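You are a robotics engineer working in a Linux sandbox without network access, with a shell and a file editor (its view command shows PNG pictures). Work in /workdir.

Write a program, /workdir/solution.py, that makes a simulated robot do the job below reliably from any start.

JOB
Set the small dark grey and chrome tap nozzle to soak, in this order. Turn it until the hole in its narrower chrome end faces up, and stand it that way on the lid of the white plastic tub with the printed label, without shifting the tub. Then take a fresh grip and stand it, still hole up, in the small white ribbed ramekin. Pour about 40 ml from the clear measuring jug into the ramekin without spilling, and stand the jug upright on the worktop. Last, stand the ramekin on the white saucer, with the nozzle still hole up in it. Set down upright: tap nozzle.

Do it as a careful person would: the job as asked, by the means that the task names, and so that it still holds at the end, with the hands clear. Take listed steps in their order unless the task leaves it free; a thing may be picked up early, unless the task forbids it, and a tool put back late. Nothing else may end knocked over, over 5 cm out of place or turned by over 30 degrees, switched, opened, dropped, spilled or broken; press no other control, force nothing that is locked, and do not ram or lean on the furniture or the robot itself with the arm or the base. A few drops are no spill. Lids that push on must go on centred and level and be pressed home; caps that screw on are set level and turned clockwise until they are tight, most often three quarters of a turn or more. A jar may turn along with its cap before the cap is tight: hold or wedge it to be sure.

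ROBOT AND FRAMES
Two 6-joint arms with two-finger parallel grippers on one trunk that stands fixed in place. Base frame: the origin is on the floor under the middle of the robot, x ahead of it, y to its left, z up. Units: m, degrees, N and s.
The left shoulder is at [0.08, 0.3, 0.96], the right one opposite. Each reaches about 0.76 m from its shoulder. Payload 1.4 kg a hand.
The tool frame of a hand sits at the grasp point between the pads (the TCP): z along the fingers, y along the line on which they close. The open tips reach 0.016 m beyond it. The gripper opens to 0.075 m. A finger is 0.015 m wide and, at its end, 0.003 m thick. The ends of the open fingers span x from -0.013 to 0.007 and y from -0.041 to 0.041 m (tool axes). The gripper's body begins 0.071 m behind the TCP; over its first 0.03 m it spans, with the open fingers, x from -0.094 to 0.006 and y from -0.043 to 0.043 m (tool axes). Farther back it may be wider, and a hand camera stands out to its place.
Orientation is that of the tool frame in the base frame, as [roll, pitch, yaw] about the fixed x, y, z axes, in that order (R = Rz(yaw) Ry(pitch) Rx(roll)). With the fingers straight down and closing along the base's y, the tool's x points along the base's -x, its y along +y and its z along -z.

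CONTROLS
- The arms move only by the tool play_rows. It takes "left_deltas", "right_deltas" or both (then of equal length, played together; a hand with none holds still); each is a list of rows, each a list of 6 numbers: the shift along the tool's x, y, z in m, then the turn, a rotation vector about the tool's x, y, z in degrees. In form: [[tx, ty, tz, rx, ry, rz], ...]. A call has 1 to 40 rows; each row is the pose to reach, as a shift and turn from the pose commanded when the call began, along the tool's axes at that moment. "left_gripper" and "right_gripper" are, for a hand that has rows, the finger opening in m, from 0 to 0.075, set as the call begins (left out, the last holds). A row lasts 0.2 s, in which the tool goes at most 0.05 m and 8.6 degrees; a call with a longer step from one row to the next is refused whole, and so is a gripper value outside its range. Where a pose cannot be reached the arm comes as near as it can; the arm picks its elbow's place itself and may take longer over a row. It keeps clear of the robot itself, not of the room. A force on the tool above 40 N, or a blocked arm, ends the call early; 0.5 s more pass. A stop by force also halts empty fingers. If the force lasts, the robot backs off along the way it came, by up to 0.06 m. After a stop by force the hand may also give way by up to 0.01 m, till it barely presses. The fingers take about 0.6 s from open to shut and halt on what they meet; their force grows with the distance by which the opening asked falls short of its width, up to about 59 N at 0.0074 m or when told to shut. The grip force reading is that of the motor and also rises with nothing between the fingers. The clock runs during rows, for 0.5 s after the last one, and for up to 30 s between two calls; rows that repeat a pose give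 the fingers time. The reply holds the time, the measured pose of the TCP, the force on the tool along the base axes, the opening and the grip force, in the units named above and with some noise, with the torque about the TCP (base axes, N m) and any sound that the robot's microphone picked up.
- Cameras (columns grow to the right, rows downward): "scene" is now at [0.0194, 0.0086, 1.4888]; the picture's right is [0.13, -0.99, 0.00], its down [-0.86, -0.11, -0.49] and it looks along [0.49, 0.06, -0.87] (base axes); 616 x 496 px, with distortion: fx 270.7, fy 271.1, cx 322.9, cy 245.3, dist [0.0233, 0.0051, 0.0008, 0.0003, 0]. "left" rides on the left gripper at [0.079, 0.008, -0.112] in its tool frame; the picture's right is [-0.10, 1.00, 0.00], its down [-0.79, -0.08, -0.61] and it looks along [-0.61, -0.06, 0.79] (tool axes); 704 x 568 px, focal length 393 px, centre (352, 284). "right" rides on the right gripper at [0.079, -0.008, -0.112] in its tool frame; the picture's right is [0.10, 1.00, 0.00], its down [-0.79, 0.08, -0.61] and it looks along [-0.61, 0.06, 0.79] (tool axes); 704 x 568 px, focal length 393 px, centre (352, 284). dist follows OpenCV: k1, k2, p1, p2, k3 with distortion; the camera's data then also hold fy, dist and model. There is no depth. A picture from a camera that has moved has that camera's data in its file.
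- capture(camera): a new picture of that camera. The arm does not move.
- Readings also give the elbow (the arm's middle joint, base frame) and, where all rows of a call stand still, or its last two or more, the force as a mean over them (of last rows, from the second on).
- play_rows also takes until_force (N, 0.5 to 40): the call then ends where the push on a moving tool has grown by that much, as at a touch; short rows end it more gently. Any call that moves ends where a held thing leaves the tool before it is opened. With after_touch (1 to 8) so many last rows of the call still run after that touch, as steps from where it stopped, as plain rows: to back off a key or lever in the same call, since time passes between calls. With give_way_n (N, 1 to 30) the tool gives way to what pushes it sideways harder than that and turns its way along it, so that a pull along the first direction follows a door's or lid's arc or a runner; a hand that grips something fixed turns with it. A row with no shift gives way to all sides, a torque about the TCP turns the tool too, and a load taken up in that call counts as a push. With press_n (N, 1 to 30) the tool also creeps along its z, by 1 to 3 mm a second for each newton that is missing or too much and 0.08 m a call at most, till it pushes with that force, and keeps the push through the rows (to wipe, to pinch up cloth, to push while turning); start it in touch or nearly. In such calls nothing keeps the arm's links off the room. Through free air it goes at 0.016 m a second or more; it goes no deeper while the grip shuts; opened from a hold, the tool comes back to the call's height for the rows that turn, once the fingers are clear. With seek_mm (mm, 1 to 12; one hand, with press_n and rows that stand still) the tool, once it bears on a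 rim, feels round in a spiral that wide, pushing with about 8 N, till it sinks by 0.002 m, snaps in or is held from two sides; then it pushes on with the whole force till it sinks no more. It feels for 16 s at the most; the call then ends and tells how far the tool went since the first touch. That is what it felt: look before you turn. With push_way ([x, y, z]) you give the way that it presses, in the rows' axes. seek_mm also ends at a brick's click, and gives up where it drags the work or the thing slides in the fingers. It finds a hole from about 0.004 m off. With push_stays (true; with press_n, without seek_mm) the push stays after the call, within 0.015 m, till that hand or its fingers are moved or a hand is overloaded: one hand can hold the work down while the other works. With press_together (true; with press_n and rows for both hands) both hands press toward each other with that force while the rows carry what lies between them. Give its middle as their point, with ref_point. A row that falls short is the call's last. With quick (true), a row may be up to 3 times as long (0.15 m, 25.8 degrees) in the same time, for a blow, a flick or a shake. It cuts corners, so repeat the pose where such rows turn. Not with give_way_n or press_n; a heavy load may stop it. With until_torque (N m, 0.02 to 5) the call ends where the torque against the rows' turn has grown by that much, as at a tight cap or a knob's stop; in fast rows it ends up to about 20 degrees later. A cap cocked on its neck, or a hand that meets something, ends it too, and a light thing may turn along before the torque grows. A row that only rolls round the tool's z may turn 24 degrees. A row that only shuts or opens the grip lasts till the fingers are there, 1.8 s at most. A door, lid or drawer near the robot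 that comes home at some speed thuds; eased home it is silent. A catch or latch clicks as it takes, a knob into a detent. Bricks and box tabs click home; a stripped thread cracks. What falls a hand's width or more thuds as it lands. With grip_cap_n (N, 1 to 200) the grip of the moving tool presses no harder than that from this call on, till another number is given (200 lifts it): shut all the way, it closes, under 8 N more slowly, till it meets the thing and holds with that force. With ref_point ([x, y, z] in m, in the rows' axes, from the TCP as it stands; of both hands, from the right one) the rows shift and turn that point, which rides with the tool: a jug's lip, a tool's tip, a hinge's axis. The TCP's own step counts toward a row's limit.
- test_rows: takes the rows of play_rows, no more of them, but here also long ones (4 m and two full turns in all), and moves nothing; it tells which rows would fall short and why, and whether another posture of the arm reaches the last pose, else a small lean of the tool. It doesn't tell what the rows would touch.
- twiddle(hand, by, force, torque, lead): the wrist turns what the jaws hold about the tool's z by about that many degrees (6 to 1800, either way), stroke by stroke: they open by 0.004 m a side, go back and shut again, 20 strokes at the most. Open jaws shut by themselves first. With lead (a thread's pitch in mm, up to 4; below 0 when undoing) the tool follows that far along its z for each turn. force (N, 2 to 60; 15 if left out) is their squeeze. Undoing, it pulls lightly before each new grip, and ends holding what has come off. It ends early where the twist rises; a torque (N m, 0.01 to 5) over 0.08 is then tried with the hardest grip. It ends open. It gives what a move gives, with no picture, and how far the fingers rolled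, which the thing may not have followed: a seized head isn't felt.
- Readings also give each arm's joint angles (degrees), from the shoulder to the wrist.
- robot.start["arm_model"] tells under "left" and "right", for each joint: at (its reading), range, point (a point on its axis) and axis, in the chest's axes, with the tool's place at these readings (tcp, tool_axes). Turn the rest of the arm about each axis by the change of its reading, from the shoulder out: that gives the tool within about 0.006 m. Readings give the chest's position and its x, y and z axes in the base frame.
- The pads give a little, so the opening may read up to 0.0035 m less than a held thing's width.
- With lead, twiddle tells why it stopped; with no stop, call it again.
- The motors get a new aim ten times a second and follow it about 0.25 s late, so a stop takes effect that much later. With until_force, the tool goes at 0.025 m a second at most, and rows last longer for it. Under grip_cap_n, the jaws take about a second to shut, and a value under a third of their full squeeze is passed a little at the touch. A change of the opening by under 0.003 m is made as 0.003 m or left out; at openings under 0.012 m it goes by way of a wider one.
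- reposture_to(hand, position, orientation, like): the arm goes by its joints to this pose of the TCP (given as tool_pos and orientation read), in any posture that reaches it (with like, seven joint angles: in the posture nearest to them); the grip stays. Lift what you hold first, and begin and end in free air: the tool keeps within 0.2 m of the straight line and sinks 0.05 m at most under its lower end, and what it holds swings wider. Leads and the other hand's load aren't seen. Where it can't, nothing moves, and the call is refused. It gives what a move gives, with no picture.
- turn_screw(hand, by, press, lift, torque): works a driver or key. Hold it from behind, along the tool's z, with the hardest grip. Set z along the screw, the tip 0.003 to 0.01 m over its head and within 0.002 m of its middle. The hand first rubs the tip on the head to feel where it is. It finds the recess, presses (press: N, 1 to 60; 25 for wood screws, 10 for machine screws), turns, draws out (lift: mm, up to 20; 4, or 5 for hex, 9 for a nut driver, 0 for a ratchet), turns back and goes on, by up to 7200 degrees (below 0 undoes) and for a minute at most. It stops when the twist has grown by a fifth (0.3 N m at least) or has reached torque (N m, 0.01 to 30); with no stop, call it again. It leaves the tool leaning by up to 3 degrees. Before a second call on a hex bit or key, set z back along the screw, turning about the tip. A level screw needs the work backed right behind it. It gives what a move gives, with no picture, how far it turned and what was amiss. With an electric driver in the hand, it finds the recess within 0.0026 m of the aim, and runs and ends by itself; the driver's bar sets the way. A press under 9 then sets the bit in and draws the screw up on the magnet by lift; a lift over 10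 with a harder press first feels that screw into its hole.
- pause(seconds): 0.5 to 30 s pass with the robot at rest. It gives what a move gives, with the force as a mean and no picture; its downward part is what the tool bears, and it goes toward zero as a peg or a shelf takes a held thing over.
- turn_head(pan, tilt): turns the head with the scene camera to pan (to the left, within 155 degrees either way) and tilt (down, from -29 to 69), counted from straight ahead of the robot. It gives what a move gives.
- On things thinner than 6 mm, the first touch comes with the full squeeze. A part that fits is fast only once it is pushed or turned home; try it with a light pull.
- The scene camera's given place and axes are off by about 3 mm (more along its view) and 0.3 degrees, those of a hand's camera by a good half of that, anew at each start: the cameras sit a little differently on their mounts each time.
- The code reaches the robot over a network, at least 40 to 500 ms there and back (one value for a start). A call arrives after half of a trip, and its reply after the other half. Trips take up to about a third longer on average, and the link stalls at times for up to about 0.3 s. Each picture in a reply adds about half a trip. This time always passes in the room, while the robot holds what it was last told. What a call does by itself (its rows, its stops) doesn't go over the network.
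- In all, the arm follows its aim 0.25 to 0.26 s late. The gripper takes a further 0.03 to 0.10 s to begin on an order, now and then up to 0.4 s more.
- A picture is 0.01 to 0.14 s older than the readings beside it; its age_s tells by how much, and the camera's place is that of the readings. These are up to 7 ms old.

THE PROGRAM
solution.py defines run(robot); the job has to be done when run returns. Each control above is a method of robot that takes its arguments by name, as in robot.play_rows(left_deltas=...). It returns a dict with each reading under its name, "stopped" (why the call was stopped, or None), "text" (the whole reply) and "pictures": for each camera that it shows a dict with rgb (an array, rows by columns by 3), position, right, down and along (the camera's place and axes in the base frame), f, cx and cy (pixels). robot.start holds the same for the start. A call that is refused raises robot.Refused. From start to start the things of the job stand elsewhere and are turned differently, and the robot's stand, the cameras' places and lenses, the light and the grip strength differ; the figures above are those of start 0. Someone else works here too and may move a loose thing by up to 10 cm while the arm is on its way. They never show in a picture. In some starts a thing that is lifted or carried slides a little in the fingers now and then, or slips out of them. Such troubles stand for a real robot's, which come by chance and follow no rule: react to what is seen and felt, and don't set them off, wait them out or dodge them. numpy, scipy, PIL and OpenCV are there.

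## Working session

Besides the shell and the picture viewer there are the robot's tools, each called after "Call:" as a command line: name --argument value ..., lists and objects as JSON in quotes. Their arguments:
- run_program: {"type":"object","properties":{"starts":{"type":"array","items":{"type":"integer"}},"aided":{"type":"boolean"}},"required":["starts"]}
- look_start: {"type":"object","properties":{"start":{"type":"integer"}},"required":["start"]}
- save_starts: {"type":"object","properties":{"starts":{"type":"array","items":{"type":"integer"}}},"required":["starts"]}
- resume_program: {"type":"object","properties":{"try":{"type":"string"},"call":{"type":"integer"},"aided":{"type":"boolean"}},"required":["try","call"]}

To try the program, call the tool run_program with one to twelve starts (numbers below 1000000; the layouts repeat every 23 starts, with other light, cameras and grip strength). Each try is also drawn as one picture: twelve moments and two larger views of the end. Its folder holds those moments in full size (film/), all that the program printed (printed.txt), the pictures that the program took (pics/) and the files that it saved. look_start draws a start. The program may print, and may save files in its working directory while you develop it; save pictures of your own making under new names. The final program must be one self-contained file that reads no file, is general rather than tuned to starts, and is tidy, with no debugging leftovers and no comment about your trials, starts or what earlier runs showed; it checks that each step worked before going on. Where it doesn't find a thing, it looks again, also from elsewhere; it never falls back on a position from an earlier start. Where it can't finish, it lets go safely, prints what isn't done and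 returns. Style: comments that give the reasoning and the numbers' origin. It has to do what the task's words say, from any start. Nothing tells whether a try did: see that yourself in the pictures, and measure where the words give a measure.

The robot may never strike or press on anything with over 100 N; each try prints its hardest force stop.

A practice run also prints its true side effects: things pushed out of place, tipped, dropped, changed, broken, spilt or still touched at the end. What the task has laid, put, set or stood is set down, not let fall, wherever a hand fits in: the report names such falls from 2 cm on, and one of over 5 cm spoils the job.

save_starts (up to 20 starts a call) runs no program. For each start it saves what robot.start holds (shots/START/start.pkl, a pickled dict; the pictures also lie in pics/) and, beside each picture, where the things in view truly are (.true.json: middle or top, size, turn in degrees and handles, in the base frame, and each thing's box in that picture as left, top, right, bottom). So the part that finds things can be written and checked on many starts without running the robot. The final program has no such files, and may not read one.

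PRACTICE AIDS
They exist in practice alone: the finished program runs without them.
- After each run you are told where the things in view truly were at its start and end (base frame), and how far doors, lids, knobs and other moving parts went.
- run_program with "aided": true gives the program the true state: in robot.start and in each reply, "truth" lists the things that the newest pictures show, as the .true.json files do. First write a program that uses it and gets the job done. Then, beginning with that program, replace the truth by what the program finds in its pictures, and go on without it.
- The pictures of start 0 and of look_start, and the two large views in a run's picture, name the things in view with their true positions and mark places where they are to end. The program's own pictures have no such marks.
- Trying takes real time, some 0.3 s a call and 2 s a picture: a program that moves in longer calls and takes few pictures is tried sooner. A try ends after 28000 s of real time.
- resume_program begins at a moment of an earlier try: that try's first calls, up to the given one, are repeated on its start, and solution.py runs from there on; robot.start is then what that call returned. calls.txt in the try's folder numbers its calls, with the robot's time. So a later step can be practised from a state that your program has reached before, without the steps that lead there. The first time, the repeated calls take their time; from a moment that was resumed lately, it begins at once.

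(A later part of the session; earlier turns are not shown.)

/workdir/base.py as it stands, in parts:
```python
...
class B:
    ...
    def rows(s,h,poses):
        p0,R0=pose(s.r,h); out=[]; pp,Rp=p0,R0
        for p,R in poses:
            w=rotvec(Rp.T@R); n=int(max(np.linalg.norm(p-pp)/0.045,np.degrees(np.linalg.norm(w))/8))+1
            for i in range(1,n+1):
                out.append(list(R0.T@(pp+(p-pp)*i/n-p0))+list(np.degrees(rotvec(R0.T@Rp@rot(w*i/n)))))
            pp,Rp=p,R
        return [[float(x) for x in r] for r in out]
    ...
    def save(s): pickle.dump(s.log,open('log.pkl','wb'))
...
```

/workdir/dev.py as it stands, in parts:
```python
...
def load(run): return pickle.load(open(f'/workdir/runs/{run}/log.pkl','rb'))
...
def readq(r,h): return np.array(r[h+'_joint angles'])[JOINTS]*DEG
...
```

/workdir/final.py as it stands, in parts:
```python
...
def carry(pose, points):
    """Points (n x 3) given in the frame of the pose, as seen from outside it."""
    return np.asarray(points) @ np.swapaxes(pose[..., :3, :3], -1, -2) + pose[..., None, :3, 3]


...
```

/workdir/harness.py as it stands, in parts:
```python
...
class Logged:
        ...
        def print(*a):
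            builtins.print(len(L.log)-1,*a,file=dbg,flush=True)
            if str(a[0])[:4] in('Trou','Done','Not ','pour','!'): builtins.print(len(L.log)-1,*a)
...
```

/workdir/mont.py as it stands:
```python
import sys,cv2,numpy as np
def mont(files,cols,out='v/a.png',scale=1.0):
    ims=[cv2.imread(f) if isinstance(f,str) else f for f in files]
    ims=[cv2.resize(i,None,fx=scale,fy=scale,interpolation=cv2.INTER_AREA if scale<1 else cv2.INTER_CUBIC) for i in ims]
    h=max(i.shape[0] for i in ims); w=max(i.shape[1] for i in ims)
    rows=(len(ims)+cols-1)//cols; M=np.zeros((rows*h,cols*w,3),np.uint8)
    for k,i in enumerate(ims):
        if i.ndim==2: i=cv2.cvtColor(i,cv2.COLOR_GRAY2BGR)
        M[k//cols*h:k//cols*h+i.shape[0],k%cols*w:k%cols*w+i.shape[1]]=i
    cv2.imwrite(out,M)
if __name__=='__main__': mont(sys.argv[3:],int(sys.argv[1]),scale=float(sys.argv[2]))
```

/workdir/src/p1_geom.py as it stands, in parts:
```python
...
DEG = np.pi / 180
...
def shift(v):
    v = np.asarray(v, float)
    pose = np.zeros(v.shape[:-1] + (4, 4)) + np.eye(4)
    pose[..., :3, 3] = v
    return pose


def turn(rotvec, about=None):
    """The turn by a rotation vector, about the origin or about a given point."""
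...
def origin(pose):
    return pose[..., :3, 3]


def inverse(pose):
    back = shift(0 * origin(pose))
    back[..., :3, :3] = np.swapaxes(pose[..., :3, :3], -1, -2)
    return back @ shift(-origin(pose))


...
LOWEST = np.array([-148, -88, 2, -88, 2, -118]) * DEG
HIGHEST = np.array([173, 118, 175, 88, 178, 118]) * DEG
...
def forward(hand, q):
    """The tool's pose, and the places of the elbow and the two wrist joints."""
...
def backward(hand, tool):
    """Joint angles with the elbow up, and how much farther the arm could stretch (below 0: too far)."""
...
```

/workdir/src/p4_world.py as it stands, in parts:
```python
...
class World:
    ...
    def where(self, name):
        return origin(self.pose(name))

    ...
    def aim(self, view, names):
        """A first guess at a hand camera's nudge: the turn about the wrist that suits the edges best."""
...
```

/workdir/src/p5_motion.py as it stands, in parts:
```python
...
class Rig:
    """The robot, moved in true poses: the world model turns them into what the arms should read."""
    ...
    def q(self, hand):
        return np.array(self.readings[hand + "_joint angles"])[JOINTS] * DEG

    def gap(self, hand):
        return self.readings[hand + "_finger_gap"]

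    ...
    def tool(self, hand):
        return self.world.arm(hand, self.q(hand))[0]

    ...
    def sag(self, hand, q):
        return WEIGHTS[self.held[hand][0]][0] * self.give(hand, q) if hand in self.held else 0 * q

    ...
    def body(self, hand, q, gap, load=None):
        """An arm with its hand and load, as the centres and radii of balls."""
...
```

```bash
cd /workdir; cat > t113.py <<'E'
from dev import *
for run,a,b in (('046_start165',222,272),('046_start188',222,262)):
    log=load(run)[0]; h='right'; print(run)
    for i in range(a,b):
        n,kw,r=log[i]
        if n!='play_rows': print(i,n); continue
        st=pickle.loads(r['state']); q=readq(r,h); A=forward(h,st['aim'][h])[0]; rows=np.array(kw[h+'_deltas'])
        k=len(rows)
        if r['stopped']:
            k=int(r['stopped'].split()[3]); D=lambda d:shift(d[:3])@turn(d[3:]*DEG); A=A@inverse(D(rows[-1]))@D(rows[k-1])
        aq=backward(h,A)[0]; pq=readq([x for x in log[:i] if h+'_joint angles' in x[2]][-1][2],h); M=forward(h,q)[0]
        print(i,f'{k}/{len(rows)}','H' if st['held'] else ' ','aim',(aq/DEG).round(1),'q',(q/DEG).round(1),'lag',round(np.linalg.norm(origin(A)-origin(M))*1e3),'lagprev',round(np.linalg.norm(origin(A)-origin(forward(h,pq)[0]))*1e3),'z',round(M[2,3],3),'F',r[h+'_force'],r[h+'_finger_gap'],'BLOCK' if r['stopped'] else '')
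print(LOWEST/DEG,HIGHEST/DEG)
E
python t113.py; sed -n 123,175p src/p1_geom.py
```

```text
046_start165
222 pause
223 capture
224 11/11   aim [ 48.5  50.9  61.5   7.8 101.    5.1] q [ 48.3  50.2  61.2   8.  100.7   5. ] lag 10 lagprev 36 z 0.94 F [-1.4, -1.5, 1.3] 0.0214 
225 8/8   aim [ 48.5  49.2  61.5   7.6 101.1   4.4] q [ 48.3  50.1  61.2   7.7 100.9   4.7] lag 8 lagprev 10 z 0.943 F [9.2, 10.7, 1.2] 0.0214 
226 15/15   aim [ 48.5  52.3  65.6   2.  101.    4.4] q [ 48.4  51.5  64.9   2.9 101.    4.8] lag 11 lagprev 39 z 0.914 F [0.2, -0.4, 2.2] 0.0214 
227 2/2   aim [ 48.5  52.3  65.6   2.  101.    4.4] q [ 48.4  51.5  65.3   1.7 101.6   4.5] lag 13 lagprev 11 z 0.916 F [-0.6, -0.7, 1.6] 0.0093 
228 24/24 H aim [ 48.5  48.1  59.2   6.7 102.1   3.7] q [ 48.4  51.   61.   11.1 101.2   4.4] lag 63 lagprev 69 z 0.923 F [-0.4, -0.2, -1.5] 0.009 BLOCK
229 capture
230 7/7 H aim [ 48.4  48.3  60.1   5.  102.1   4.3] q [ 48.3  51.4  61.5  10.  100.9   5.1] lag 65 lagprev 60 z 0.919 F [-1.4, -1.0, -1.1] 0.009 BLOCK
231 capture
232 7/7 H aim [ 48.4  48.3  60.1   5.  102.1   3.8] q [ 48.3  51.   61.2   7.7 101.4   4.5] lag 49 lagprev 65 z 0.933 F [10.3, 11.7, -3.9] 0.009 
233 5/5 H aim [ 48.4  48.6  62.2   3.5 102.1   3.8] q [ 48.4  51.1  62.5   6.  101.6   4.6] lag 40 lagprev 34 z 0.927 F [4.6, 5.7, -3.2] 0.009 
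234 7/7 H aim [ 48.4  48.2  62.1   3.4 102.1   3.8] q [ 48.4  50.9  63.3   5.4 101.5   4.3] lag 48 lagprev 46 z 0.925 F [4.4, 5.2, -4.0] 0.009 
235 7/7 H aim [ 48.4  47.8  60.7   4.3 102.2   4.4] q [ 48.4  51.1  62.5   8.6 101.1   5.2] lag 67 lagprev 60 z 0.919 F [0.6, -0.3, -1.0] 0.009 BLOCK
236 capture
237 7/7 H aim [ 48.4  48.3  60.1   5.  102.1   3.8] q [ 48.4  50.8  61.2   7.8 101.5   4.7] lag 47 lagprev 64 z 0.935 F [-2.2, -3.3, -5.2] 0.009 
238 3/3 H aim [ 48.4  48.6  62.2   3.5 102.1   3.8] q [ 48.4  50.9  61.9   6.8 101.5   4.7] lag 36 lagprev 33 z 0.931 F [3.0, 3.0, -1.6] 0.009 
239 3/3 H aim [ 48.4  48.3  62.4   2.9 102.2   3.7] q [ 48.4  51.   62.9   5.6 101.7   4.3] lag 44 lagprev 40 z 0.927 F [5.4, 6.1, -2.7] 0.009 
240 5/5 H aim [ 48.4  47.9  61.3   3.7 102.1   4.3] q [ 48.3  50.8  62.8   6.1 101.6   4.6] lag 54 lagprev 55 z 0.928 F [-2.2, -1.8, -5.2] 0.009 
241 5/5 H aim [ 48.4  47.6  61.    2.8 102.1   4.2] q [ 48.4  51.   62.7   8.1 101.2   5.1] lag 72 lagprev 63 z 0.92 F [-0.7, -1.0, -1.0] 0.009 BLOCK
242 capture
243 7/7 H aim [ 48.4  48.3  60.1   5.  102.1   3.8] q [ 48.4  50.8  61.7   7.6 101.6   4.6] lag 51 lagprev 63 z 0.931 F [-1.4, -1.6, -4.8] 0.009 
244 5/5 H aim [ 48.4  48.6  62.2   3.5 102.1   3.8] q [ 48.4  50.9  62.6   6.5 101.7   4.3] lag 40 lagprev 36 z 0.927 F [0.5, 1.1, -2.4] 0.009 
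245 7/7 H aim [ 48.4  48.3  61.2   3.1 102.1   4.4] q [ 48.4  51.1  63.1   7.2 101.1   5.1] lag 63 lagprev 54 z 0.919 F [-1.5, -0.8, -1.5] 0.009 BLOCK
246 capture
247 7/7 H aim [ 48.4  48.3  60.1   5.  102.1   3.8] q [ 48.3  50.8  61.    8.2 101.5   4.6] lag 47 lagprev 64 z 0.935 F [6.6, 6.6, -2.1] 0.009 
248 3/3 H aim [ 48.4  48.6  62.1   3.5 102.1   3.8] q [ 48.3  50.9  62.6   6.5 101.5   4.5] lag 40 lagprev 33 z 0.927 F [7.2, 9.0, -3.1] 0.009 
249 7/7 H aim [ 48.4  48.3  61.2   3.1 102.2   3.8] q [ 48.4  50.9  62.4   6.3 101.5   4.5] lag 52 lagprev 54 z 0.929 F [2.9, 2.2, -3.2] 0.009 
250 5/5 H aim [ 48.4  48.   61.1   2.8 102.2   3.8] q [ 48.4  50.8  62.1   5.8 101.6   4.4] lag 51 lagprev 57 z 0.934 F [3.8, 3.8, -3.4] 0.009 
251 7/7 H aim [ 48.4  48.2  63.5   0.9 102.2   3.9] q [ 48.4  51.   64.    4.4 101.5   4.5] lag 49 lagprev 36 z 0.922 F [5.2, 5.8, -1.9] 0.0086 
252 5/5 H aim [ 48.4  48.1  62.5   0.6 102.3   3.9] q [ 48.4  51.1  64.2   4.2 101.3   4.6] lag 61 lagprev 59 z 0.92 F [-0.1, 0.2, -0.4] 0.0086 BLOCK
253 capture
254 7/7 H aim [ 48.4  48.3  60.1   5.  102.1   3.8] q [ 48.4  50.7  61.8   8.9 101.4   4.3] lag 55 lagprev 62 z 0.928 F [-1.8, -2.8, -5.4] 0.0086 
255 7/7 H aim [ 48.4  48.6  62.2   3.5 102.1   4.3] q [ 48.4  50.9  62.9   8.1 101.4   4.7] lag 49 lagprev 41 z 0.92 F [-2.5, -3.3, -3.7] 0.0086 
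256 8/8 H aim [ 48.4  48.3  61.    2.1 102.2   3.7] q [ 48.3  50.7  62.1   7.  101.6   4.6] lag 55 lagprev 68 z 0.931 F [0.3, 0.3, -3.7] 0.0086 
257 7/7 H aim [ 48.4  48.1  62.    1.4 102.2   3.6] q [ 48.4  50.8  62.9   5.8 101.6   4.4] lag 55 lagprev 52 z 0.928 F [2.9, 3.5, -3.0] 0.0086 
258 7/7 H aim [ 48.4  47.8  60.8   1.4 102.2   3.7] q [ 48.3  50.7  61.7   6.2 101.5   4.4] lag 58 lagprev 68 z 0.937 F [-5.8, -6.0, -5.2] 0.0086 
259 8/8 H aim [ 48.5  48.1  63.4  -0.7 102.3   3.7] q [ 48.4  50.9  64.    4.3 101.5   4.4] lag 56 lagprev 42 z 0.924 F [1.1, 0.7, -3.0] 0.0086 
260 5/5 H aim [ 48.5  48.   62.4  -0.9 102.3   3.8] q [ 48.4  51.1  64.    4.9 101.1   4.6] lag 70 lagprev 65 z 0.919 F [-1.1, -1.3, 0.1] 0.0086 BLOCK
261 capture
262 7/7 H aim [ 48.4  48.3  60.1   5.  102.1   3.8] q [ 48.4  50.7  60.4   8.8 101.2   4.4] lag 44 lagprev 63 z 0.938 F [0.8, 1.3, -3.0] 0.0086 
263 3/3 H aim [ 48.4  48.6  62.2   3.5 102.1   3.8] q [ 48.3  50.8  62.    7.7 101.2   4.5] lag 39 lagprev 29 z 0.929 F [7.8, 9.6, -1.7] 0.0086 
264 5/5 H aim [ 48.4  48.4  62.4   2.3 102.3   3.8] q [ 48.5  50.9  62.9   6.1 101.6   4.6] lag 47 lagprev 45 z 0.926 F [5.0, 6.2, -2.2] 0.0086 
265 7/7 H aim [ 48.4  48.   61.2   2.2 102.3   3.8] q [ 48.4  50.7  61.7   5.8 101.7   4.5] lag 48 lagprev 61 z 0.938 F [8.5, 11.2, -3.1] 0.0086 
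266 8/8 H aim [ 48.4  48.3  63.8   0.3 102.3   3.8] q [ 48.4  50.9  64.3   3.8 101.9   4.5] lag 46 lagprev 31 z 0.923 F [6.4, 7.1, -2.4] 0.0086 
267 5/5 H aim [ 48.4  48.2  62.7   0.4 101.8   3.7] q [ 48.5  50.8  64.1   3.7 101.8   4.5] lag 53 lagprev 56 z 0.926 F [0.0, -1.3, -3.7] 0.0086 
268 12/12 H aim [ 48.3  50.5  64.8  -1.7 101.7   3.7] q [ 48.3  51.1  65.1   1.4 101.6   4.4] lag 21 lagprev 20 z 0.922 F [1.9, 4.2, 1.4] 0.0086 
269 3/3 H aim [ 48.3  50.4  63.3   0.7 101.6   4.3] q [ 48.4  51.   65.2   1.5 101.6   4.4] lag 26 lagprev 26 z 0.923 F [-4.0, -4.6, -2.5] 0.0086 
270 10/10   aim [ 48.4  51.   65.2   1.5 101.6   4.4] q [ 48.5  51.1  65.    2.1 101.6   4.5] lag 2 lagprev 0 z 0.921 F [2.3, 1.9, 2.2] 0.0086 
271 2/2   aim [ 48.4  51.   65.2   1.5 101.6   4.4] q [ 48.5  51.1  65.1   2.  101.6   4.5] lag 3 lagprev 2 z 0.921 F [2.7, 2.1, 1.7] 0.0256 
046_start188
222 8/8   aim [ 46.8  48.6  61.   18.4 126.5  28.1] q [ 46.6  49.5  60.9  19.  126.2  28.6] lag 11 lagprev 9 z 0.932 F [1.7, 1.8, -1.6] 0.0215 
223 5/5   aim [ 46.8  48.5  59.9  18.4 126.5  27.9] q [ 46.7  49.3  59.5  19.1 126.3  28.5] lag 8 lagprev 21 z 0.944 F [0.5, -1.0, -1.8] 0.0215 
224 18/18   aim [ 46.7  51.4  65.8  12.3 126.5  27.8] q [ 46.6  50.4  65.6  12.5 126.4  28. ] lag 11 lagprev 48 z 0.907 F [0.4, 0.1, 1.8] 0.0215 
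225 2/2   aim [ 46.7  51.4  65.8  12.3 126.5  27.8] q [ 46.7  50.4  65.6  12.4 126.4  28. ] lag 11 lagprev 11 z 0.908 F [-0.4, 0.1, 3.6] 0.0101 
226 23/23 H aim [ 46.8  47.3  59.   17.8 126.9  28.1] q [ 46.7  49.5  60.9  19.6 126.3  27.8] lag 43 lagprev 65 z 0.931 F [-0.5, -0.7, -6.0] 0.0086 
227 7/7 H aim [ 46.8  46.9  58.5  17.7 127.   28.7] q [ 46.8  49.4  59.4  20.7 126.3  28.2] lag 42 lagprev 51 z 0.94 F [0.5, -0.5, -4.4] 0.0086 
228 5/5 H aim [ 46.8  46.6  59.7  16.3 127.1  28.2] q [ 46.7  48.9  60.8  19.1 126.4  27.9] lag 41 lagprev 40 z 0.939 F [2.7, 3.4, -4.6] 0.0086 
229 capture
230 5/5 H aim [ 46.8  46.5  58.1  18.1 127.1  28.1] q [ 46.7  48.5  60.2  20.  126.4  27.9] lag 43 lagprev 49 z 0.945 F [1.6, 2.1, -4.2] 0.0086 
231 5/32 H aim [ 42.9  44.7  61.7  14.5 125.5  26.7] q [ 43.3  45.1  61.9  14.3 125.6  26.7] lag 7 lagprev 59 z 0.984 F [-1.4, -1.1, -1.0] 0.0 BLOCK
232 8/8   aim [ 46.9  35.9  70.4  16.7 128.3  29.6] q [ 46.6  36.6  70.4  16.1 128.   29.1] lag 7 lagprev 54 z 1.006 F [6.8, 7.3, 1.4] 0.0 
233 9/9   aim [24.1 30.5 63.4 42.7 92.1 -1.1] q [24.5 31.  63.9 41.6 92.4 -0.6] lag 7 lagprev 161 z 1.021 F [5.2, 2.5, 2.1] 0.0749 
234 pause
235 capture
236 11/11   aim [ 44.3  54.5  34.7  47.9 103.8  14.4] q [ 44.1  54.5  33.8  48.6 103.4  14. ] lag 4 lagprev 199 z 0.977 F [-8.9, -8.7, -4.5] 0.0749 
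237 pause
238 capture
239 11/11   aim [ 43.6  50.5  54.8  22.3 124.3  25.9] q [ 43.7  49.6  54.8  22.  124.1  25.7] lag 10 lagprev 63 z 0.964 F [1.1, 1.2, 2.1] 0.0218 
240 pause
241 capture
242 11/11   aim [ 43.7  51.5  58.7  19.3 126.1  28.1] q [ 43.7  50.7  58.6  19.5 125.4  27.7] lag 8 lagprev 40 z 0.934 F [1.8, 1.3, 0.6] 0.0218 
243 3/3   aim [ 43.7  51.4  57.4  20.2 126.4  28.2] q [ 43.8  50.7  57.9  20.1 125.8  28. ] lag 5 lagprev 3 z 0.937 F [-1.0, -0.8, 0.5] 0.0218 
244 3/3   aim [ 43.6  51.4  57.5  19.2 126.4  28.1] q [ 43.7  50.7  57.6  19.6 126.2  28.1] lag 5 lagprev 5 z 0.941 F [-8.4, -9.7, -2.4] 0.0218 
245 13/13   aim [ 43.6  52.5  63.4  13.3 126.   27.4] q [ 43.7  51.5  62.9  13.6 126.1  27.8] lag 13 lagprev 43 z 0.911 F [0.6, 2.0, 1.5] 0.0218 
246 3/3   aim [ 43.6  52.6  63.3  14.2 125.8  27.5] q [ 43.7  51.7  63.4  13.7 126.   27.8] lag 11 lagprev 17 z 0.905 F [-8.3, -7.6, 0.8] 0.0218 
247 5/5   aim [ 43.6  52.7  62.1  14.2 125.8  27.5] q [ 43.6  52.1  62.2  14.4 126.   27.7] lag 5 lagprev 4 z 0.908 F [-1.6, -2.2, -0.8] 0.0218 
248 2/2   aim [ 43.6  52.7  62.1  14.2 125.8  27.5] q [ 43.6  52.1  61.6  14.5 125.5  27.8] lag 9 lagprev 5 z 0.911 F [-0.2, 1.1, 2.1] 0.0094 
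249 23/23 H aim [ 43.5  49.2  54.4  19.9 125.7  28. ] q [ 43.6  51.2  55.7  22.3 125.5  27.8] lag 38 lagprev 68 z 0.942 F [-1.1, -1.1, -4.3] 0.009 
250 3/3 H aim [ 43.5  49.1  54.2  18.9 125.7  28. ] q [ 43.7  51.1  55.1  21.8 125.5  27.5] lag 37 lagprev 45 z 0.948 F [7.5, 8.3, -2.5] 0.009 
251 capture
252 1/1 H aim [ 43.6  49.1  54.   18.9 125.7  27.9] q [ 43.6  51.1  55.1  21.8 125.4  27.5] lag 38 lagprev 38 z 0.948 F [0.5, 0.3, -4.5] 0.009 
253 32/32 H aim [ 22.3  40.9  70.1   3.2 108.6  11.3] q [ 22.3  43.6  69.8   7.  108.3  10.6] lag 40 lagprev 205 z 0.953 F [8.6, 3.9, -2.1] 0.009 
254 pause
255 capture
256 capture
257 3/3 H aim [ 22.8  41.4  72.7   0.7 108.7  11.4] q [ 22.6  43.6  73.1   4.  108.7  10.7] lag 39 lagprev 25 z 0.938 F [5.1, 2.4, -2.5] 0.009 
258 5/5 H aim [ 22.9  41.2  71.7   0.5 108.4  11.3] q [ 22.6  44.   73.5   5.6 108.3  10.5] lag 64 lagprev 50 z 0.926 F [-1.0, -0.8, -1.8] 0.009 BLOCK
259 capture
260 35/35 H aim [ 44.   49.5  55.7  17.6 126.2  28.6] q [ 43.9  52.5  56.4  20.7 125.1  27.9] lag 47 lagprev 207 z 0.927 F [5.9, 5.2, -3.5] 0.0078 
261 5/5 H aim [ 44.   49.7  58.   16.  126.2  28.6] q [ 43.9  52.3  58.2  19.6 125.2  28.4] lag 41 lagprev 33 z 0.919 F [1.9, 1.3, -3.8] 0.0078 
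[-148.  -88.    2.  -88.    2. -118.] [173. 118. 175.  88. 178. 118.]
# ---------------------------------------------------------------- kinematics
# Sizes as robot.start["arm_model"] gives them with the arm stretched out ahead.
# The left arm is the mirror image of the right one, so a sign tells them apart.

SIDE = {"left": 1.0, "right": -1.0}
JOINTS = [0, 1, 3, 4, 5, 6]  # the third of the seven readings is a dummy
LOWEST = np.array([-148, -88, 2, -88, 2, -118]) * DEG
HIGHEST = np.array([173, 118, 175, 88, 178, 118]) * DEG
SHOULDER_OFFSET, UPPER_ARM, WRIST_LINK = 0.02, 0.264, 0.074
FOREARM = np.array([0.245, 0.0, 0.06])
WRIST_TO_TCP = np.array([0.044, 0.0, 0.1663])  # tool axes


def arm_base(hand):
    return np.array([0.06, 0.3 * SIDE[hand], 0.96])


def forward(hand, q):
    """The tool's pose, and the places of the elbow and the two wrist joints."""
    sign = -SIDE[hand]
    q = np.moveaxis(q, -1, 0)
    elbow = (shift(arm_base(hand)) @ spin(Z, sign * q[0]) @ shift(SHOULDER_OFFSET * X)
             @ spin(Y, q[1]) @ shift(UPPER_ARM * Z))
    forearm_end = elbow @ spin(Y, q[2] - np.pi / 2) @ shift(FOREARM)
    wrist = forearm_end @ spin(Y, q[3]) @ shift(WRIST_LINK * X)
    tool = (wrist @ spin(Z, sign * (np.pi / 2 - q[4])) @ spin(X, sign * q[5])
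            @ spin(Y, np.pi / 2) @ shift(WRIST_TO_TCP))
    return tool, np.stack([origin(elbow), origin(forearm_end), origin(wrist)], -2)


def backward(hand, tool):
    """Joint angles with the elbow up, and how much farther the arm could stretch (below 0: too far)."""
    sign = -SIDE[hand]
    wrist = origin(tool @ shift(-WRIST_TO_TCP)) - arm_base(hand)
    heading = azimuth_of(wrist)
    local = spin(Z, -heading) @ tool
    fingers = local[..., :3, 2]
    pitch = np.arctan2(-fingers[..., 2], fingers[..., 0])
    pitch = np.where(pitch < -np.pi / 2, pitch + 2 * np.pi, pitch)
    yaw = np.arcsin(np.clip(fingers[..., 1], -1, 1))
    rest = spin(Z, -yaw) @ spin(Y, -pitch) @ local
    roll = np.arctan2(rest[..., 2, 1], rest[..., 1, 1])
    ahead = np.hypot(wrist[..., 0], wrist[..., 1]) - SHOULDER_OFFSET - WRIST_LINK * np.cos(pitch)
    above = wrist[..., 2] + WRIST_LINK * np.sin(pitch)
    span, forearm = np.hypot(ahead, above), np.linalg.norm(FOREARM)
    cosine = (span ** 2 - UPPER_ARM ** 2 - forearm ** 2) / (2 * UPPER_ARM * forearm)
    bend = np.arccos(np.clip(cosine, -1, 1))
    shoulder = (np.arctan2(ahead, above)
                - np.arctan2(forearm * np.sin(bend), UPPER_ARM + forearm * np.cos(bend)))
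    elbow = bend + np.arctan2(FOREARM[2], FOREARM[0])
    q = [sign * heading, shoulder, elbow, pitch - shoulder - elbow + np.pi / 2,
         np.pi / 2 - sign * yaw, sign * roll]
    return np.stack(q, -1), UPPER_ARM + forearm - span
```

```bash
cd /workdir; grep -n "rig\.\(play\|follow\|slide\|settle\|command\|ferry\|lift\|set_down\)(" src/p[6-9]*.py | cut -c1-170; grep -n "def pour" -A75 src/p8_pour.py | cut -d- -f2- | cut -c1-140; cat > t114.py <<'E'
from dev import *
log=load('046_start178')[0]; last=None
for i,(n,kw,r) in enumerate(log):
    if r.get('state'):
        st=pickle.loads(r['state']); W=World.__new__(World); W.__dict__.update(st['world'])
        try: t=W.where('tub')-W.where('bowl')
        except Exception: continue
        if last is None or np.linalg.norm(t-last)>0.001: print(i,n,t.round(4),list(st['held'].items()) and list(st['held'].values())[0][0]); last=t
E
python t114.py; grep -v "^[0-9]*  *\(see\|fit\)" runs/046_start178/dbg.txt | cut -c1-150 | tail -45
```

```text
src/p6_nozzle.py:76:        rig.play(hand, np.linspace(rig.q(hand), rig.tipped_back(hand, rig.q(hand), ALOFT), 9), BRISK, OPEN)
src/p6_nozzle.py:106:        rig.follow(hand, ways[np.argmax(np.where(able, np.minimum(shown, 0.7) - 2 * lengths, -np.inf))])
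src/p6_nozzle.py:141:        rig.slide(hand, pose)
src/p6_nozzle.py:153:        rig.slide(hand, goal, GENTLE)
src/p6_nozzle.py:154:        rig.settle(hand, goal, tries=2)
src/p6_nozzle.py:171:        rig.ferry(hand, raised_by(CARRIED, place))
src/p6_nozzle.py:172:    rig.set_down(hand, place, floor)
src/p6_nozzle.py:359:    rig.set_down(hand, place, floor)
src/p6_nozzle.py:382:    rig.withdraw(hand, 0.04) if world.lying else rig.lift(hand, 0.03)
src/p6_nozzle.py:399:    rig.set_down(hand, standing() @ rig.held[hand][1], seat(world, target)[2])
src/p7_jug.py:129:    rig.lift(hand, 0.015)
src/p7_jug.py:130:    rig.follow(hand, raised_by(0.015, start @ spin(Z, np.linspace(0, angle, 24)) @ grip))
src/p7_jug.py:131:    rig.set_down(hand, start @ spin(Z, angle), WORKTOP)
src/p8_pour.py:97:            rig.lift(hand, CARRIED)
src/p8_pour.py:98:            rig.ferry(hand, pouring(landing(world, heading), heading, 0.0))
src/p8_pour.py:130:        rig.follow(hand, tool_at(np.linspace(0, tilt, 10)))
src/p8_pour.py:132:        rig.settle(hand, tool_at(tilt))
src/p8_pour.py:145:                rig.follow(hand, tool_at([tilt]), GENTLE)
src/p8_pour.py:150:            rig.follow(hand, tool_at([tilt - 5 * DEG]))
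src/p8_pour.py:156:            rig.follow(hand, tool_at(np.linspace(angle_between(rig.load(hand)[:3, 2], Z), 0, 15)[1:]))
src/p9_ramekin.py:64:    rig.lift(hand, OVER_SAUCER)
src/p9_ramekin.py:69:    rig.lift(hand, height)
src/p9_ramekin.py:70:    rig.ferry(hand, shift(world.where("saucer") + height * Z) @ place, ["saucer"])
src/p9_ramekin.py:74:    rig.set_down(hand, shift(seat(world, "saucer")) @ place, seat(world, "saucer")[2])
104:def pour(rig, hand, eye):
    """Tilt the jug step by step till the ramekin holds the amount."""
    world = rig.world
    heading = line_up(rig, hand, eye)
    place, target, tilt = world.where("ramekin"), landing(world, heading), DRY_TILT
    running = False

    def tool_at(tilts):
        return pouring(target, heading, tilts) @ inverse(rig.held[hand][1])

    def gauge(earlier=None):
        """Take a picture; learn from it how much water has run, and whether the lip is still in its place."""
        nonlocal running
        if rig.gap(hand) < rig.taken[hand].width - 0.001:  # the bar's edges are rounded
            raise Trouble("the jug's handle has slid to the fingertips")
        view = rig.view(eye)
        if not world.see(view, "nozzle").get("ramekin") or np.linalg.norm(world.where("ramekin") - place) > 0.008:
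            raise Trouble("lost sight of the ramekin")
        running = running or earlier is not None and stirred(world, view, earlier)
        reading = water_in(world, view, running or world.water > 0)
        world.water = reading if earlier is None else max(reading, world.water)  # ripples may spoil a reading
        # Only a clear slide counts, and only as a shift: a scatter in the tilt would upset the flow.
        rig.check_hold(hand, view, LIP, least=0.006, enough=0.45)
        return view

    try:
        rig.follow(hand, tool_at(np.linspace(0, tilt, 10)))
        rig.check_hold(hand, rig.view(eye))
        rig.settle(hand, tool_at(tilt))
        view = gauge()
        if DEBUG: print('   dry', view.debug, JUGERR(rig))
        # A degree of tilt lifts about 15 ml above the lip. That runs off as over a weir, at 0.05 ml/s
        # times its amount to the power of 1.5. A halt takes about as long as from one picture to the
        # next, so the last rise is to come once more.
        fine = 0.5
        while world.water < ENOUGH and tilt < 85 * DEG:
            rise = flow = 0.0
            while world.water + rise < AMOUNT - 1 and tilt < 85 * DEG:
                before, time = world.water, rig.readings["time"]
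                on_its_way = (flow / 0.05) ** (2 / 3)
                tilt += np.clip((AMOUNT + 2 - before - on_its_way) / 15, 0, fine if running or before else 1) * DEG
                rig.follow(hand, tool_at([tilt]), GENTLE)
                view = gauge(view)
                rise = np.clip(world.water - before, 0, 8)  # more is a level that has just begun to show
                flow = rise / (rig.readings["time"] - time)
                if DEBUG and running: print(f"   t{time:.1f} tilt {tilt / DEG:.1f} {world.water:.1f} ml flow {flow:.1f}", view.debug)
            rig.follow(hand, tool_at([tilt - 5 * DEG]))
            view, fine = gauge(), 0.15  # the old tilt alone will bring what the halt held back
            if DEBUG: print('   halt', world.water)
    finally:
        if hand in rig.held:
            if DEBUG: print('   end', JUGERR(rig))
            rig.follow(hand, tool_at(np.linspace(angle_between(rig.load(hand)[:3, 2], Z), 0, 15)[1:]))


def fill_ramekin(rig):
    """Pour the amount into the ramekin, and stand the jug where it was."""
    world, hand, eye = rig.world, "left", "right"
    if world.water < ENOUGH:
        keep_nozzle_up(rig)
        rig.park(eye)
        take_jug(rig, hand)
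        pour(rig, hand, eye)
        put_back(rig, hand)
    rig.park(eye)
    sight_jug(rig, hand)  # only an upright jug shows its rim as a level ring
    rig.park(hand)
    if DEBUG: print('poured', world.water, SHOW('jug'))
    if world.water < ENOUGH:
        raise Trouble(f"the ramekin holds only {world.water:.0f} ml")
1 play_rows [0. 0. 0.] []
7 capture [-0.016   0.1679  0.    ] []
120   jug [0.5238 0.2993 2.8226] 0.8666666666666667 0.7333333333333333 
123   jug [ 0.5229  0.2998 -1.2442] 0.7666666666666667 0.26666666666666666 
126   jug [0.5232 0.3004 2.5814] 0.7916666666666666 0.26666666666666666 
129   jug [0.5239 0.2995 2.796 ] 0.9 0.6666666666666666 
132   confirm jug left 0 {} [0. 0.]
133   confirm jug scene 0 {'bowl': True, 'saucer': True, 'tub': True, 'ramekin': True} [ 0.066 -0.054]
133    aside [0.04 0.04 0.04] 0.2916666666666667 3
136   confirm jug left 1 {} [ 0.066 -0.054]
137   confirm jug scene 1 {'bowl': True, 'saucer': True, 'tub': True, 'ramekin': True, 'jug': True} [ 0.0332 -0.0473]
141   confirm jug left 0 {} [0. 0.]
142   confirm jug scene 0 {'bowl': True, 'saucer': True, 'tub': True, 'ramekin': True} [ 0.0047 -0.0265]
142    aside [-0.16 -0.16  0.  ] 0.0 0
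146   at [-0.5665  0.7984  0.2717] [ 0.3393  0.3144 -0.0148] [0.5235 0.2998 0.85  ] 
147 gap 0.0096 
157   hold jug [-1.3073 -3.0634 -0.6167] [-0.8482  0.0688  0.279 ] 0.69
157   hold wide [-2.0847 -3.0851 -3.5835] [-1.5901  0.8181  0.1506] 0.73
159    dry (np.float64(29.500000000000018), np.float64(0.0036375416707046127), array([], dtype=float64)) 
197    t472.5 tilt 67.0 1.7 ml flow 0.5 (np.float64(12.250000000000004), np.float64(0.043228826714502754), array([12.25]))
199    t475.7 tilt 67.5 11.3 ml flow 3.2 (np.float64(14.750000000000005), np.float64(0.058686273002805524), array([14.75]))
201    t478.2 tilt 68.0 19.0 ml flow 2.4 (np.float64(16.750000000000007), np.float64(0.08021568334648539), array([16.75]))
203    t481.4 tilt 68.5 32.4 ml flow 2.2 (np.float64(20.25000000000001), np.float64(0.09068856558774682), array([20.25]))
206    halt 43.00800000000005
206    end 
213    press [ 0.6549 -2.2756  4.2019] 3.8
215 stood [0.5241 0.2976 0.8542] 0.3480832040770048 
220   jug [0.5207 0.3021 2.7777] 0.8916666666666667 0.6 
221 poured 43.00800000000005 
227 nozzle ramekin [0.4204 0.0438 0.858 ] [(np.float64(1.0), array([0.4205, 0.0441, 0.0048])), (np.float64(0.58), array([0.4234, 0.0574, 0.323 ]))] 
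227 ramekin right -1 p60 d0.015 turn 0 take 0.55 put 0.57 short 0.0 cost 283 merit -0.09
227 ramekin right -1 p57 d0.019 turn 0 take 0.90 put 0.42 short 0.0 cost 60 merit 0.45
227 ramekin right 1 p60 d0.015 turn 0 take 0.55 put 0.75 short 0.0 cost 245 merit -0.00
227 ramekin right 1 p57 d0.019 turn 0 take 0.99 put 0.24 short 0.004 cost 43 merit 0.31
227 ramekin right 1 p57 d0.015 turn 0 take 1.00 put 0.24 short 0.004 cost 36 merit 0.23
233   at [0.8507 0.654  0.9049] [-0.0145  0.0368  0.0279] [0.4204 0.0438 0.85  ] 
234 gap 0.009 
238   hold ramekin [-0.1084  3.325   0.6619] [-1.0545 -1.2598 -0.0855] 0.89
238    height 0.03664813575650757 0.8856065974568034
243   hold ramekin [0.0373 4.2742 0.1484] [-0.0102 -0.6332  1.9829] 0.84
243    slid [1.2661 5.4207 0.5209]
252    press [1.6387 0.5754 4.6762] 4.1
254 stood [ 0.7082 -0.0529  0.8607] 0.4820800854309806 
254    withdraw 4 [8 8 8 8 8] [-13.5   -10.625  -7.875  -3.5     0.375]
255 left 
258 nozzle ramekin [ 0.7075 -0.0549  0.864 ] [(np.float64(0.75), array([ 0.7088, -0.0569, -0.007 ])), (np.float64(0.56), array([ 0.6998, -0.0424, -0.3
259 Done: the nozzle soaks hole up in the ramekin on the saucer, in about 43 ml.
```

```bash
cd /workdir; cat > t114.py <<'E'
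from dev import *
log=load('046_start178')[0]; R={}
for i,(n,kw,r) in enumerate(log):
    R.update(r)
    if n=='play_rows' and i>20:
        st=pickle.loads(r['state']); W=World.__new__(World); W.__dict__.update(st.pop('world')); rig=Rig.__new__(Rig); rig.__dict__.update(st); rig.world=W; rig.readings=R
        h='right' if 'right_deltas' in kw else 'left'
        c,rad=rig.body(h,rig.q(h),rig.gap(h),rig.held.get(h)); others=[k for k in list(W.floor)+['worktop'] if k!='tub']
        room=W.room(c,rad,others)
        if room<0.02:
            k=np.argmin([W.room(c[j:j+1],rad[j:j+1],others) for j in range(len(rad))])
            print(i,h,round(room*1e3,1),k,carry(inverse(rig.tool(h)),c[k:k+1]).round(3),rad[k],c[k].round(3),rig.held.get(h,[''])[0],r[h+'_force'])
print(W.where('tub'))
E
python t114.py; ls runs/046_start178/pics | grep scene.png | paste -s; sed -n 135,175p src/p6_nozzle.py
```

```text
46 right 18.0 127 [[-0.037  0.003  0.04 ]] 0.003 [ 0.54  -0.144  0.966] nozzle [-1.8, -1.2, 0.9]
47 right 13.0 127 [[-0.037  0.003  0.04 ]] 0.003 [ 0.54  -0.143  0.961] nozzle [0.0, -1.0, 0.7]
48 right 1.0 127 [[-0.037  0.003  0.04 ]] 0.003 [ 0.54  -0.143  0.949] nozzle [0.4, 0.3, 0.3]
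49 right 0.0 127 [[-0.037  0.003  0.04 ]] 0.003 [ 0.541 -0.144  0.948] nozzle [0.2, 1.5, 2.0]
50 right 12.2 83 [[-0.059  0.016 -0.032]] 0.0 [ 0.482 -0.098  0.952]  [-0.4, -2.2, 0.1]
51 right 13.3 82 [[-0.05   0.024 -0.024]] 0.0 [ 0.483 -0.111  0.958]  [0.1, 2.3, -0.7]
240 right 6.0 121 [[ 0.086 -0.008 -0.118]] 0.018 [ 0.564 -0.066  0.928] ramekin [6.3, 3.9, -1.5]
244 right -1.0 121 [[ 0.086 -0.008 -0.118]] 0.018 [ 0.563 -0.074  0.9  ] ramekin [-5.0, -1.7, -3.3]
245 right 2.0 121 [[ 0.086 -0.008 -0.118]] 0.018 [ 0.566 -0.072  0.912] ramekin [-6.2, -3.4, -3.7]
246 right -3.0 121 [[ 0.086 -0.008 -0.118]] 0.018 [ 0.563 -0.075  0.902] ramekin [-4.5, -2.2, -5.4]
247 right 2.0 121 [[ 0.086 -0.008 -0.118]] 0.018 [ 0.566 -0.072  0.911] ramekin [-2.9, -2.3, -2.0]
248 right -1.0 121 [[ 0.086 -0.008 -0.118]] 0.018 [ 0.562 -0.073  0.892] ramekin [12.7, 5.9, -2.7]
249 right -0.0 121 [[ 0.086 -0.008 -0.118]] 0.018 [ 0.564 -0.073  0.9  ] ramekin [-9.4, -4.2, -3.7]
250 right 1.0 121 [[ 0.086 -0.008 -0.118]] 0.018 [ 0.563 -0.072  0.894] ramekin [3.0, 1.1, -1.7]
251 right 3.0 121 [[ 0.086 -0.008 -0.118]] 0.018 [ 0.568 -0.071  0.885] ramekin [4.9, 2.8, 0.3]
252 right 1.0 121 [[ 0.086 -0.008 -0.118]] 0.018 [ 0.565 -0.072  0.887] ramekin [3.9, 1.4, -3.7]
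253 right -1.0 121 [[ 0.086 -0.008 -0.118]] 0.018 [ 0.562 -0.073  0.883]  [-1.4, 0.2, -0.6]
254 right 1.0 121 [[ 0.086 -0.008 -0.118]] 0.018 [ 0.564 -0.072  0.89 ]  [-6.6, -3.7, -0.5]
255 right 4.0 121 [[ 0.086 -0.008 -0.118]] 0.018 [ 0.565 -0.069  0.938]  [-12.3, -6.6, -1.0]
[ 0.5313 -0.1302  0.85  ]
000_scene.png	008_scene.png	054_scene.png	166_scene.png	170_scene.png	175_scene.png
    # What seemed gone from this very place before, and yet was found here again, is only hard to make out.
    faint = np.linalg.norm(world.missed.get(name, np.inf) - before) < 0.01
    if verdicts and not any(verdicts) and not faint or np.linalg.norm(world.where(name) - before) > 0.015:
        world.missed[name] = before
        return False
    for pose in reversed(way):
        rig.slide(hand, pose)
    return True  # or it was hidden all along: then only the touch will tell


def reach_for(rig, hand, name, grip, gap, back):
    """Bring the open hand to a grip on a thing; back(distance, pose) tells the way that it comes."""
    world = rig.world
    rig.travel(hand, back(0.05, world.pose(name) @ grip), gap=gap)
    if not in_place(rig, hand, name):
        raise Trouble(f"the {name} is not where it was")
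    for distance in (0.03, 0.0):
        goal = back(distance, world.pose(name) @ grip)
        rig.slide(hand, goal, GENTLE)
        rig.settle(hand, goal, tries=2)
        if np.linalg.norm(origin(goal) - origin(rig.tool(hand))) > 0.008:
            raise Trouble(f"something keeps the hand from the {name}")
    if DEBUG: d = difference(goal, rig.tool(hand)); print('  at', d[:3] * 1e3, d[3:] / DEG, world.pose(name)[:3, 3], SHOW(name))


def put_back(rig, hand):
    """Set a load down where it was taken, or on the nearest free spot if something stands there by now."""
    name, hold = rig.held[hand]
    place, floor = rig.taken[hand][:2]
    if name == "nozzle":
        rig.travel(hand, drawn_back(0.04, place @ inverse(hold)), CALM)
    else:
        offsets = places_about(np.zeros(3), 0.08, 0.01)
        places = shift(offsets) @ place
        comfort = rig.comfort(hand, places @ inverse(hold), HANDLE_GAP, 0.015, ["worktop"], (name, hold))
        place = places[np.argmax(np.minimum(comfort, 0.6) - 3 * np.linalg.norm(offsets, axis=1))]
        rig.ferry(hand, raised_by(CARRIED, place))
    rig.set_down(hand, place, floor)


# ---------------------------------------------------------------- the nozzle
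```

```bash
cd /workdir; cat > t115.py <<'E'
from dev import *
out=[]
for f in sorted(glob.glob('runs/03[6-9]*/log.pkl')+glob.glob('runs/046*/log.pkl')):
    log=pickle.load(open(f,'rb'))[0]; sts=[pickle.loads(r['state']) if r.get('state') else None for _,_,r in log]
    for i,(n,kw,r) in enumerate(log[:-1]):
        if n!='play_rows' or not sts[i]: continue
        if r['stopped']: break
        st=sts[i]
        for h in st['held']:
            name=st['held'][h][0]
            if h+'_deltas' not in kw or name=='nozzle' or not sts[i+1]: continue
            dr=sts[i+1]['rest'][h]-st['rest'][h]
            if not dr.any() or np.abs(dr).max()>3*DEG: continue
            q=readq(r,h); way=q+dr/.6; aim=st['aim'][h]; P=lambda q:origin(forward(h,q)[0])
            rig=Rig.__new__(Rig); rig.held=st['held']; sag=rig.sag(h,way)
            e=aim.copy(); e[1]=max(aim[1],way[1]+sag[1])
            out.append((name=='jug',*(np.linalg.norm(P(a)-P(b))*1e3 for a,b in((aim,way),(aim,q),(way+sag,way),(e,q))),(aim-q-sag)[1]/DEG,(aim-way-sag)[1]/DEG,sag[1]/DEG,(aim-q-sag)[3]/DEG,(aim-q-sag)[2]/DEG))
out=np.array(out); np.save('lead.npy',out)
for j in (0,1):
    o=out[out[:,0]==j]; print('jug' if j else 'ramekin',len(o))
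    for lo,hi in ((0,25),(25,30),(30,35),(35,40),(40,45),(45,50),(50,70)):
        s=o[(o[:,1]>=lo)&(o[:,1]<hi)]
        if len(s): print(lo,hi,len(s),'actual',np.percentile(s[:,2],[50,90,100]).round(),'sag',s[:,3].mean().round(),'eased',np.percentile(s[:,4],[50,90,100]).round(),'sh excess',np.percentile(s[:,5],[0,10,50,90,100]).round(1),'sagq',s[:,7].mean().round(2),'wrist ex',s[:,8].mean().round(2),'elbow',s[:,9].mean().round(2))
E
python t115.py
```

```text
ramekin 296
0 25 83 actual [23. 32. 38.] sag 18.0 eased [22. 27. 38.] sh excess [-1.8 -1.3  0.3  0.7  1. ] sagq -0.82 wrist ex -0.58 elbow -0.41
25 30 65 actual [29. 39. 46.] sag 20.0 eased [27. 35. 41.] sh excess [-1.6 -1.4 -0.2  0.7  1.5] sagq -0.85 wrist ex -0.46 elbow -0.59
30 35 51 actual [33. 42. 45.] sag 20.0 eased [27. 33. 36.] sh excess [-1.6 -1.5 -1.1  0.5  1.1] sagq -0.85 wrist ex -0.52 elbow -0.6
35 40 29 actual [41. 44. 47.] sag 21.0 eased [27. 31. 32.] sh excess [-1.9 -1.7 -1.4  0.3  0.7] sagq -0.88 wrist ex -0.91 elbow -0.12
40 45 39 actual [43. 49. 52.] sag 22.0 eased [29. 35. 39.] sh excess [-1.9 -1.6 -1.3  0.4  0.8] sagq -0.89 wrist ex -0.76 elbow -0.55
45 50 14 actual [45. 50. 52.] sag 23.0 eased [28. 34. 35.] sh excess [-1.9 -1.7 -1.3  0.5  0.6] sagq -0.94 wrist ex -0.78 elbow -0.46
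50 70 15 actual [39. 52. 54.] sag 24.0 eased [27. 33. 39.] sh excess [-1.8 -1.7 -1.1  0.6  0.8] sagq -0.95 wrist ex -0.41 elbow -0.7
jug 1242
0 25 328 actual [17. 24. 28.] sag 19.0 eased [16. 24. 28.] sh excess [-1.6 -0.7  0.5  0.9  1.2] sagq -0.88 wrist ex 0.03 elbow -0.03
25 30 198 actual [27. 30. 32.] sag 30.0 eased [27. 30. 32.] sh excess [-1.1 -0.3  0.4  0.6  0.9] sagq -0.96 wrist ex -0.42 elbow 0.26
30 35 264 actual [33. 35. 39.] sag 30.0 eased [29. 31. 36.] sh excess [-1.7 -0.7 -0.6  0.4  0.8] sagq -0.95 wrist ex -0.43 elbow 0.3
35 40 211 actual [37. 40. 42.] sag 31.0 eased [32. 34. 38.] sh excess [-1.1 -0.9 -0.7 -0.4  0.7] sagq -1.0 wrist ex -0.57 elbow 0.21
40 45 201 actual [42. 44. 47.] sag 33.0 eased [34. 37. 39.] sh excess [-1.2 -1.1 -0.9 -0.6 -0.3] sagq -1.05 wrist ex -0.77 elbow 0.17
45 50 25 actual [47. 50. 51.] sag 33.0 eased [38. 40. 42.] sh excess [-1.5 -1.4 -1.2 -0.8 -0.7] sagq -1.1 wrist ex -0.7 elbow -0.2
50 70 15 actual [50. 52. 54.] sag 33.0 eased [37. 41. 42.] sh excess [-1.5 -1.4 -1.3 -1.2 -0.7] sagq -1.12 wrist ex -1.12 elbow 0.05
```

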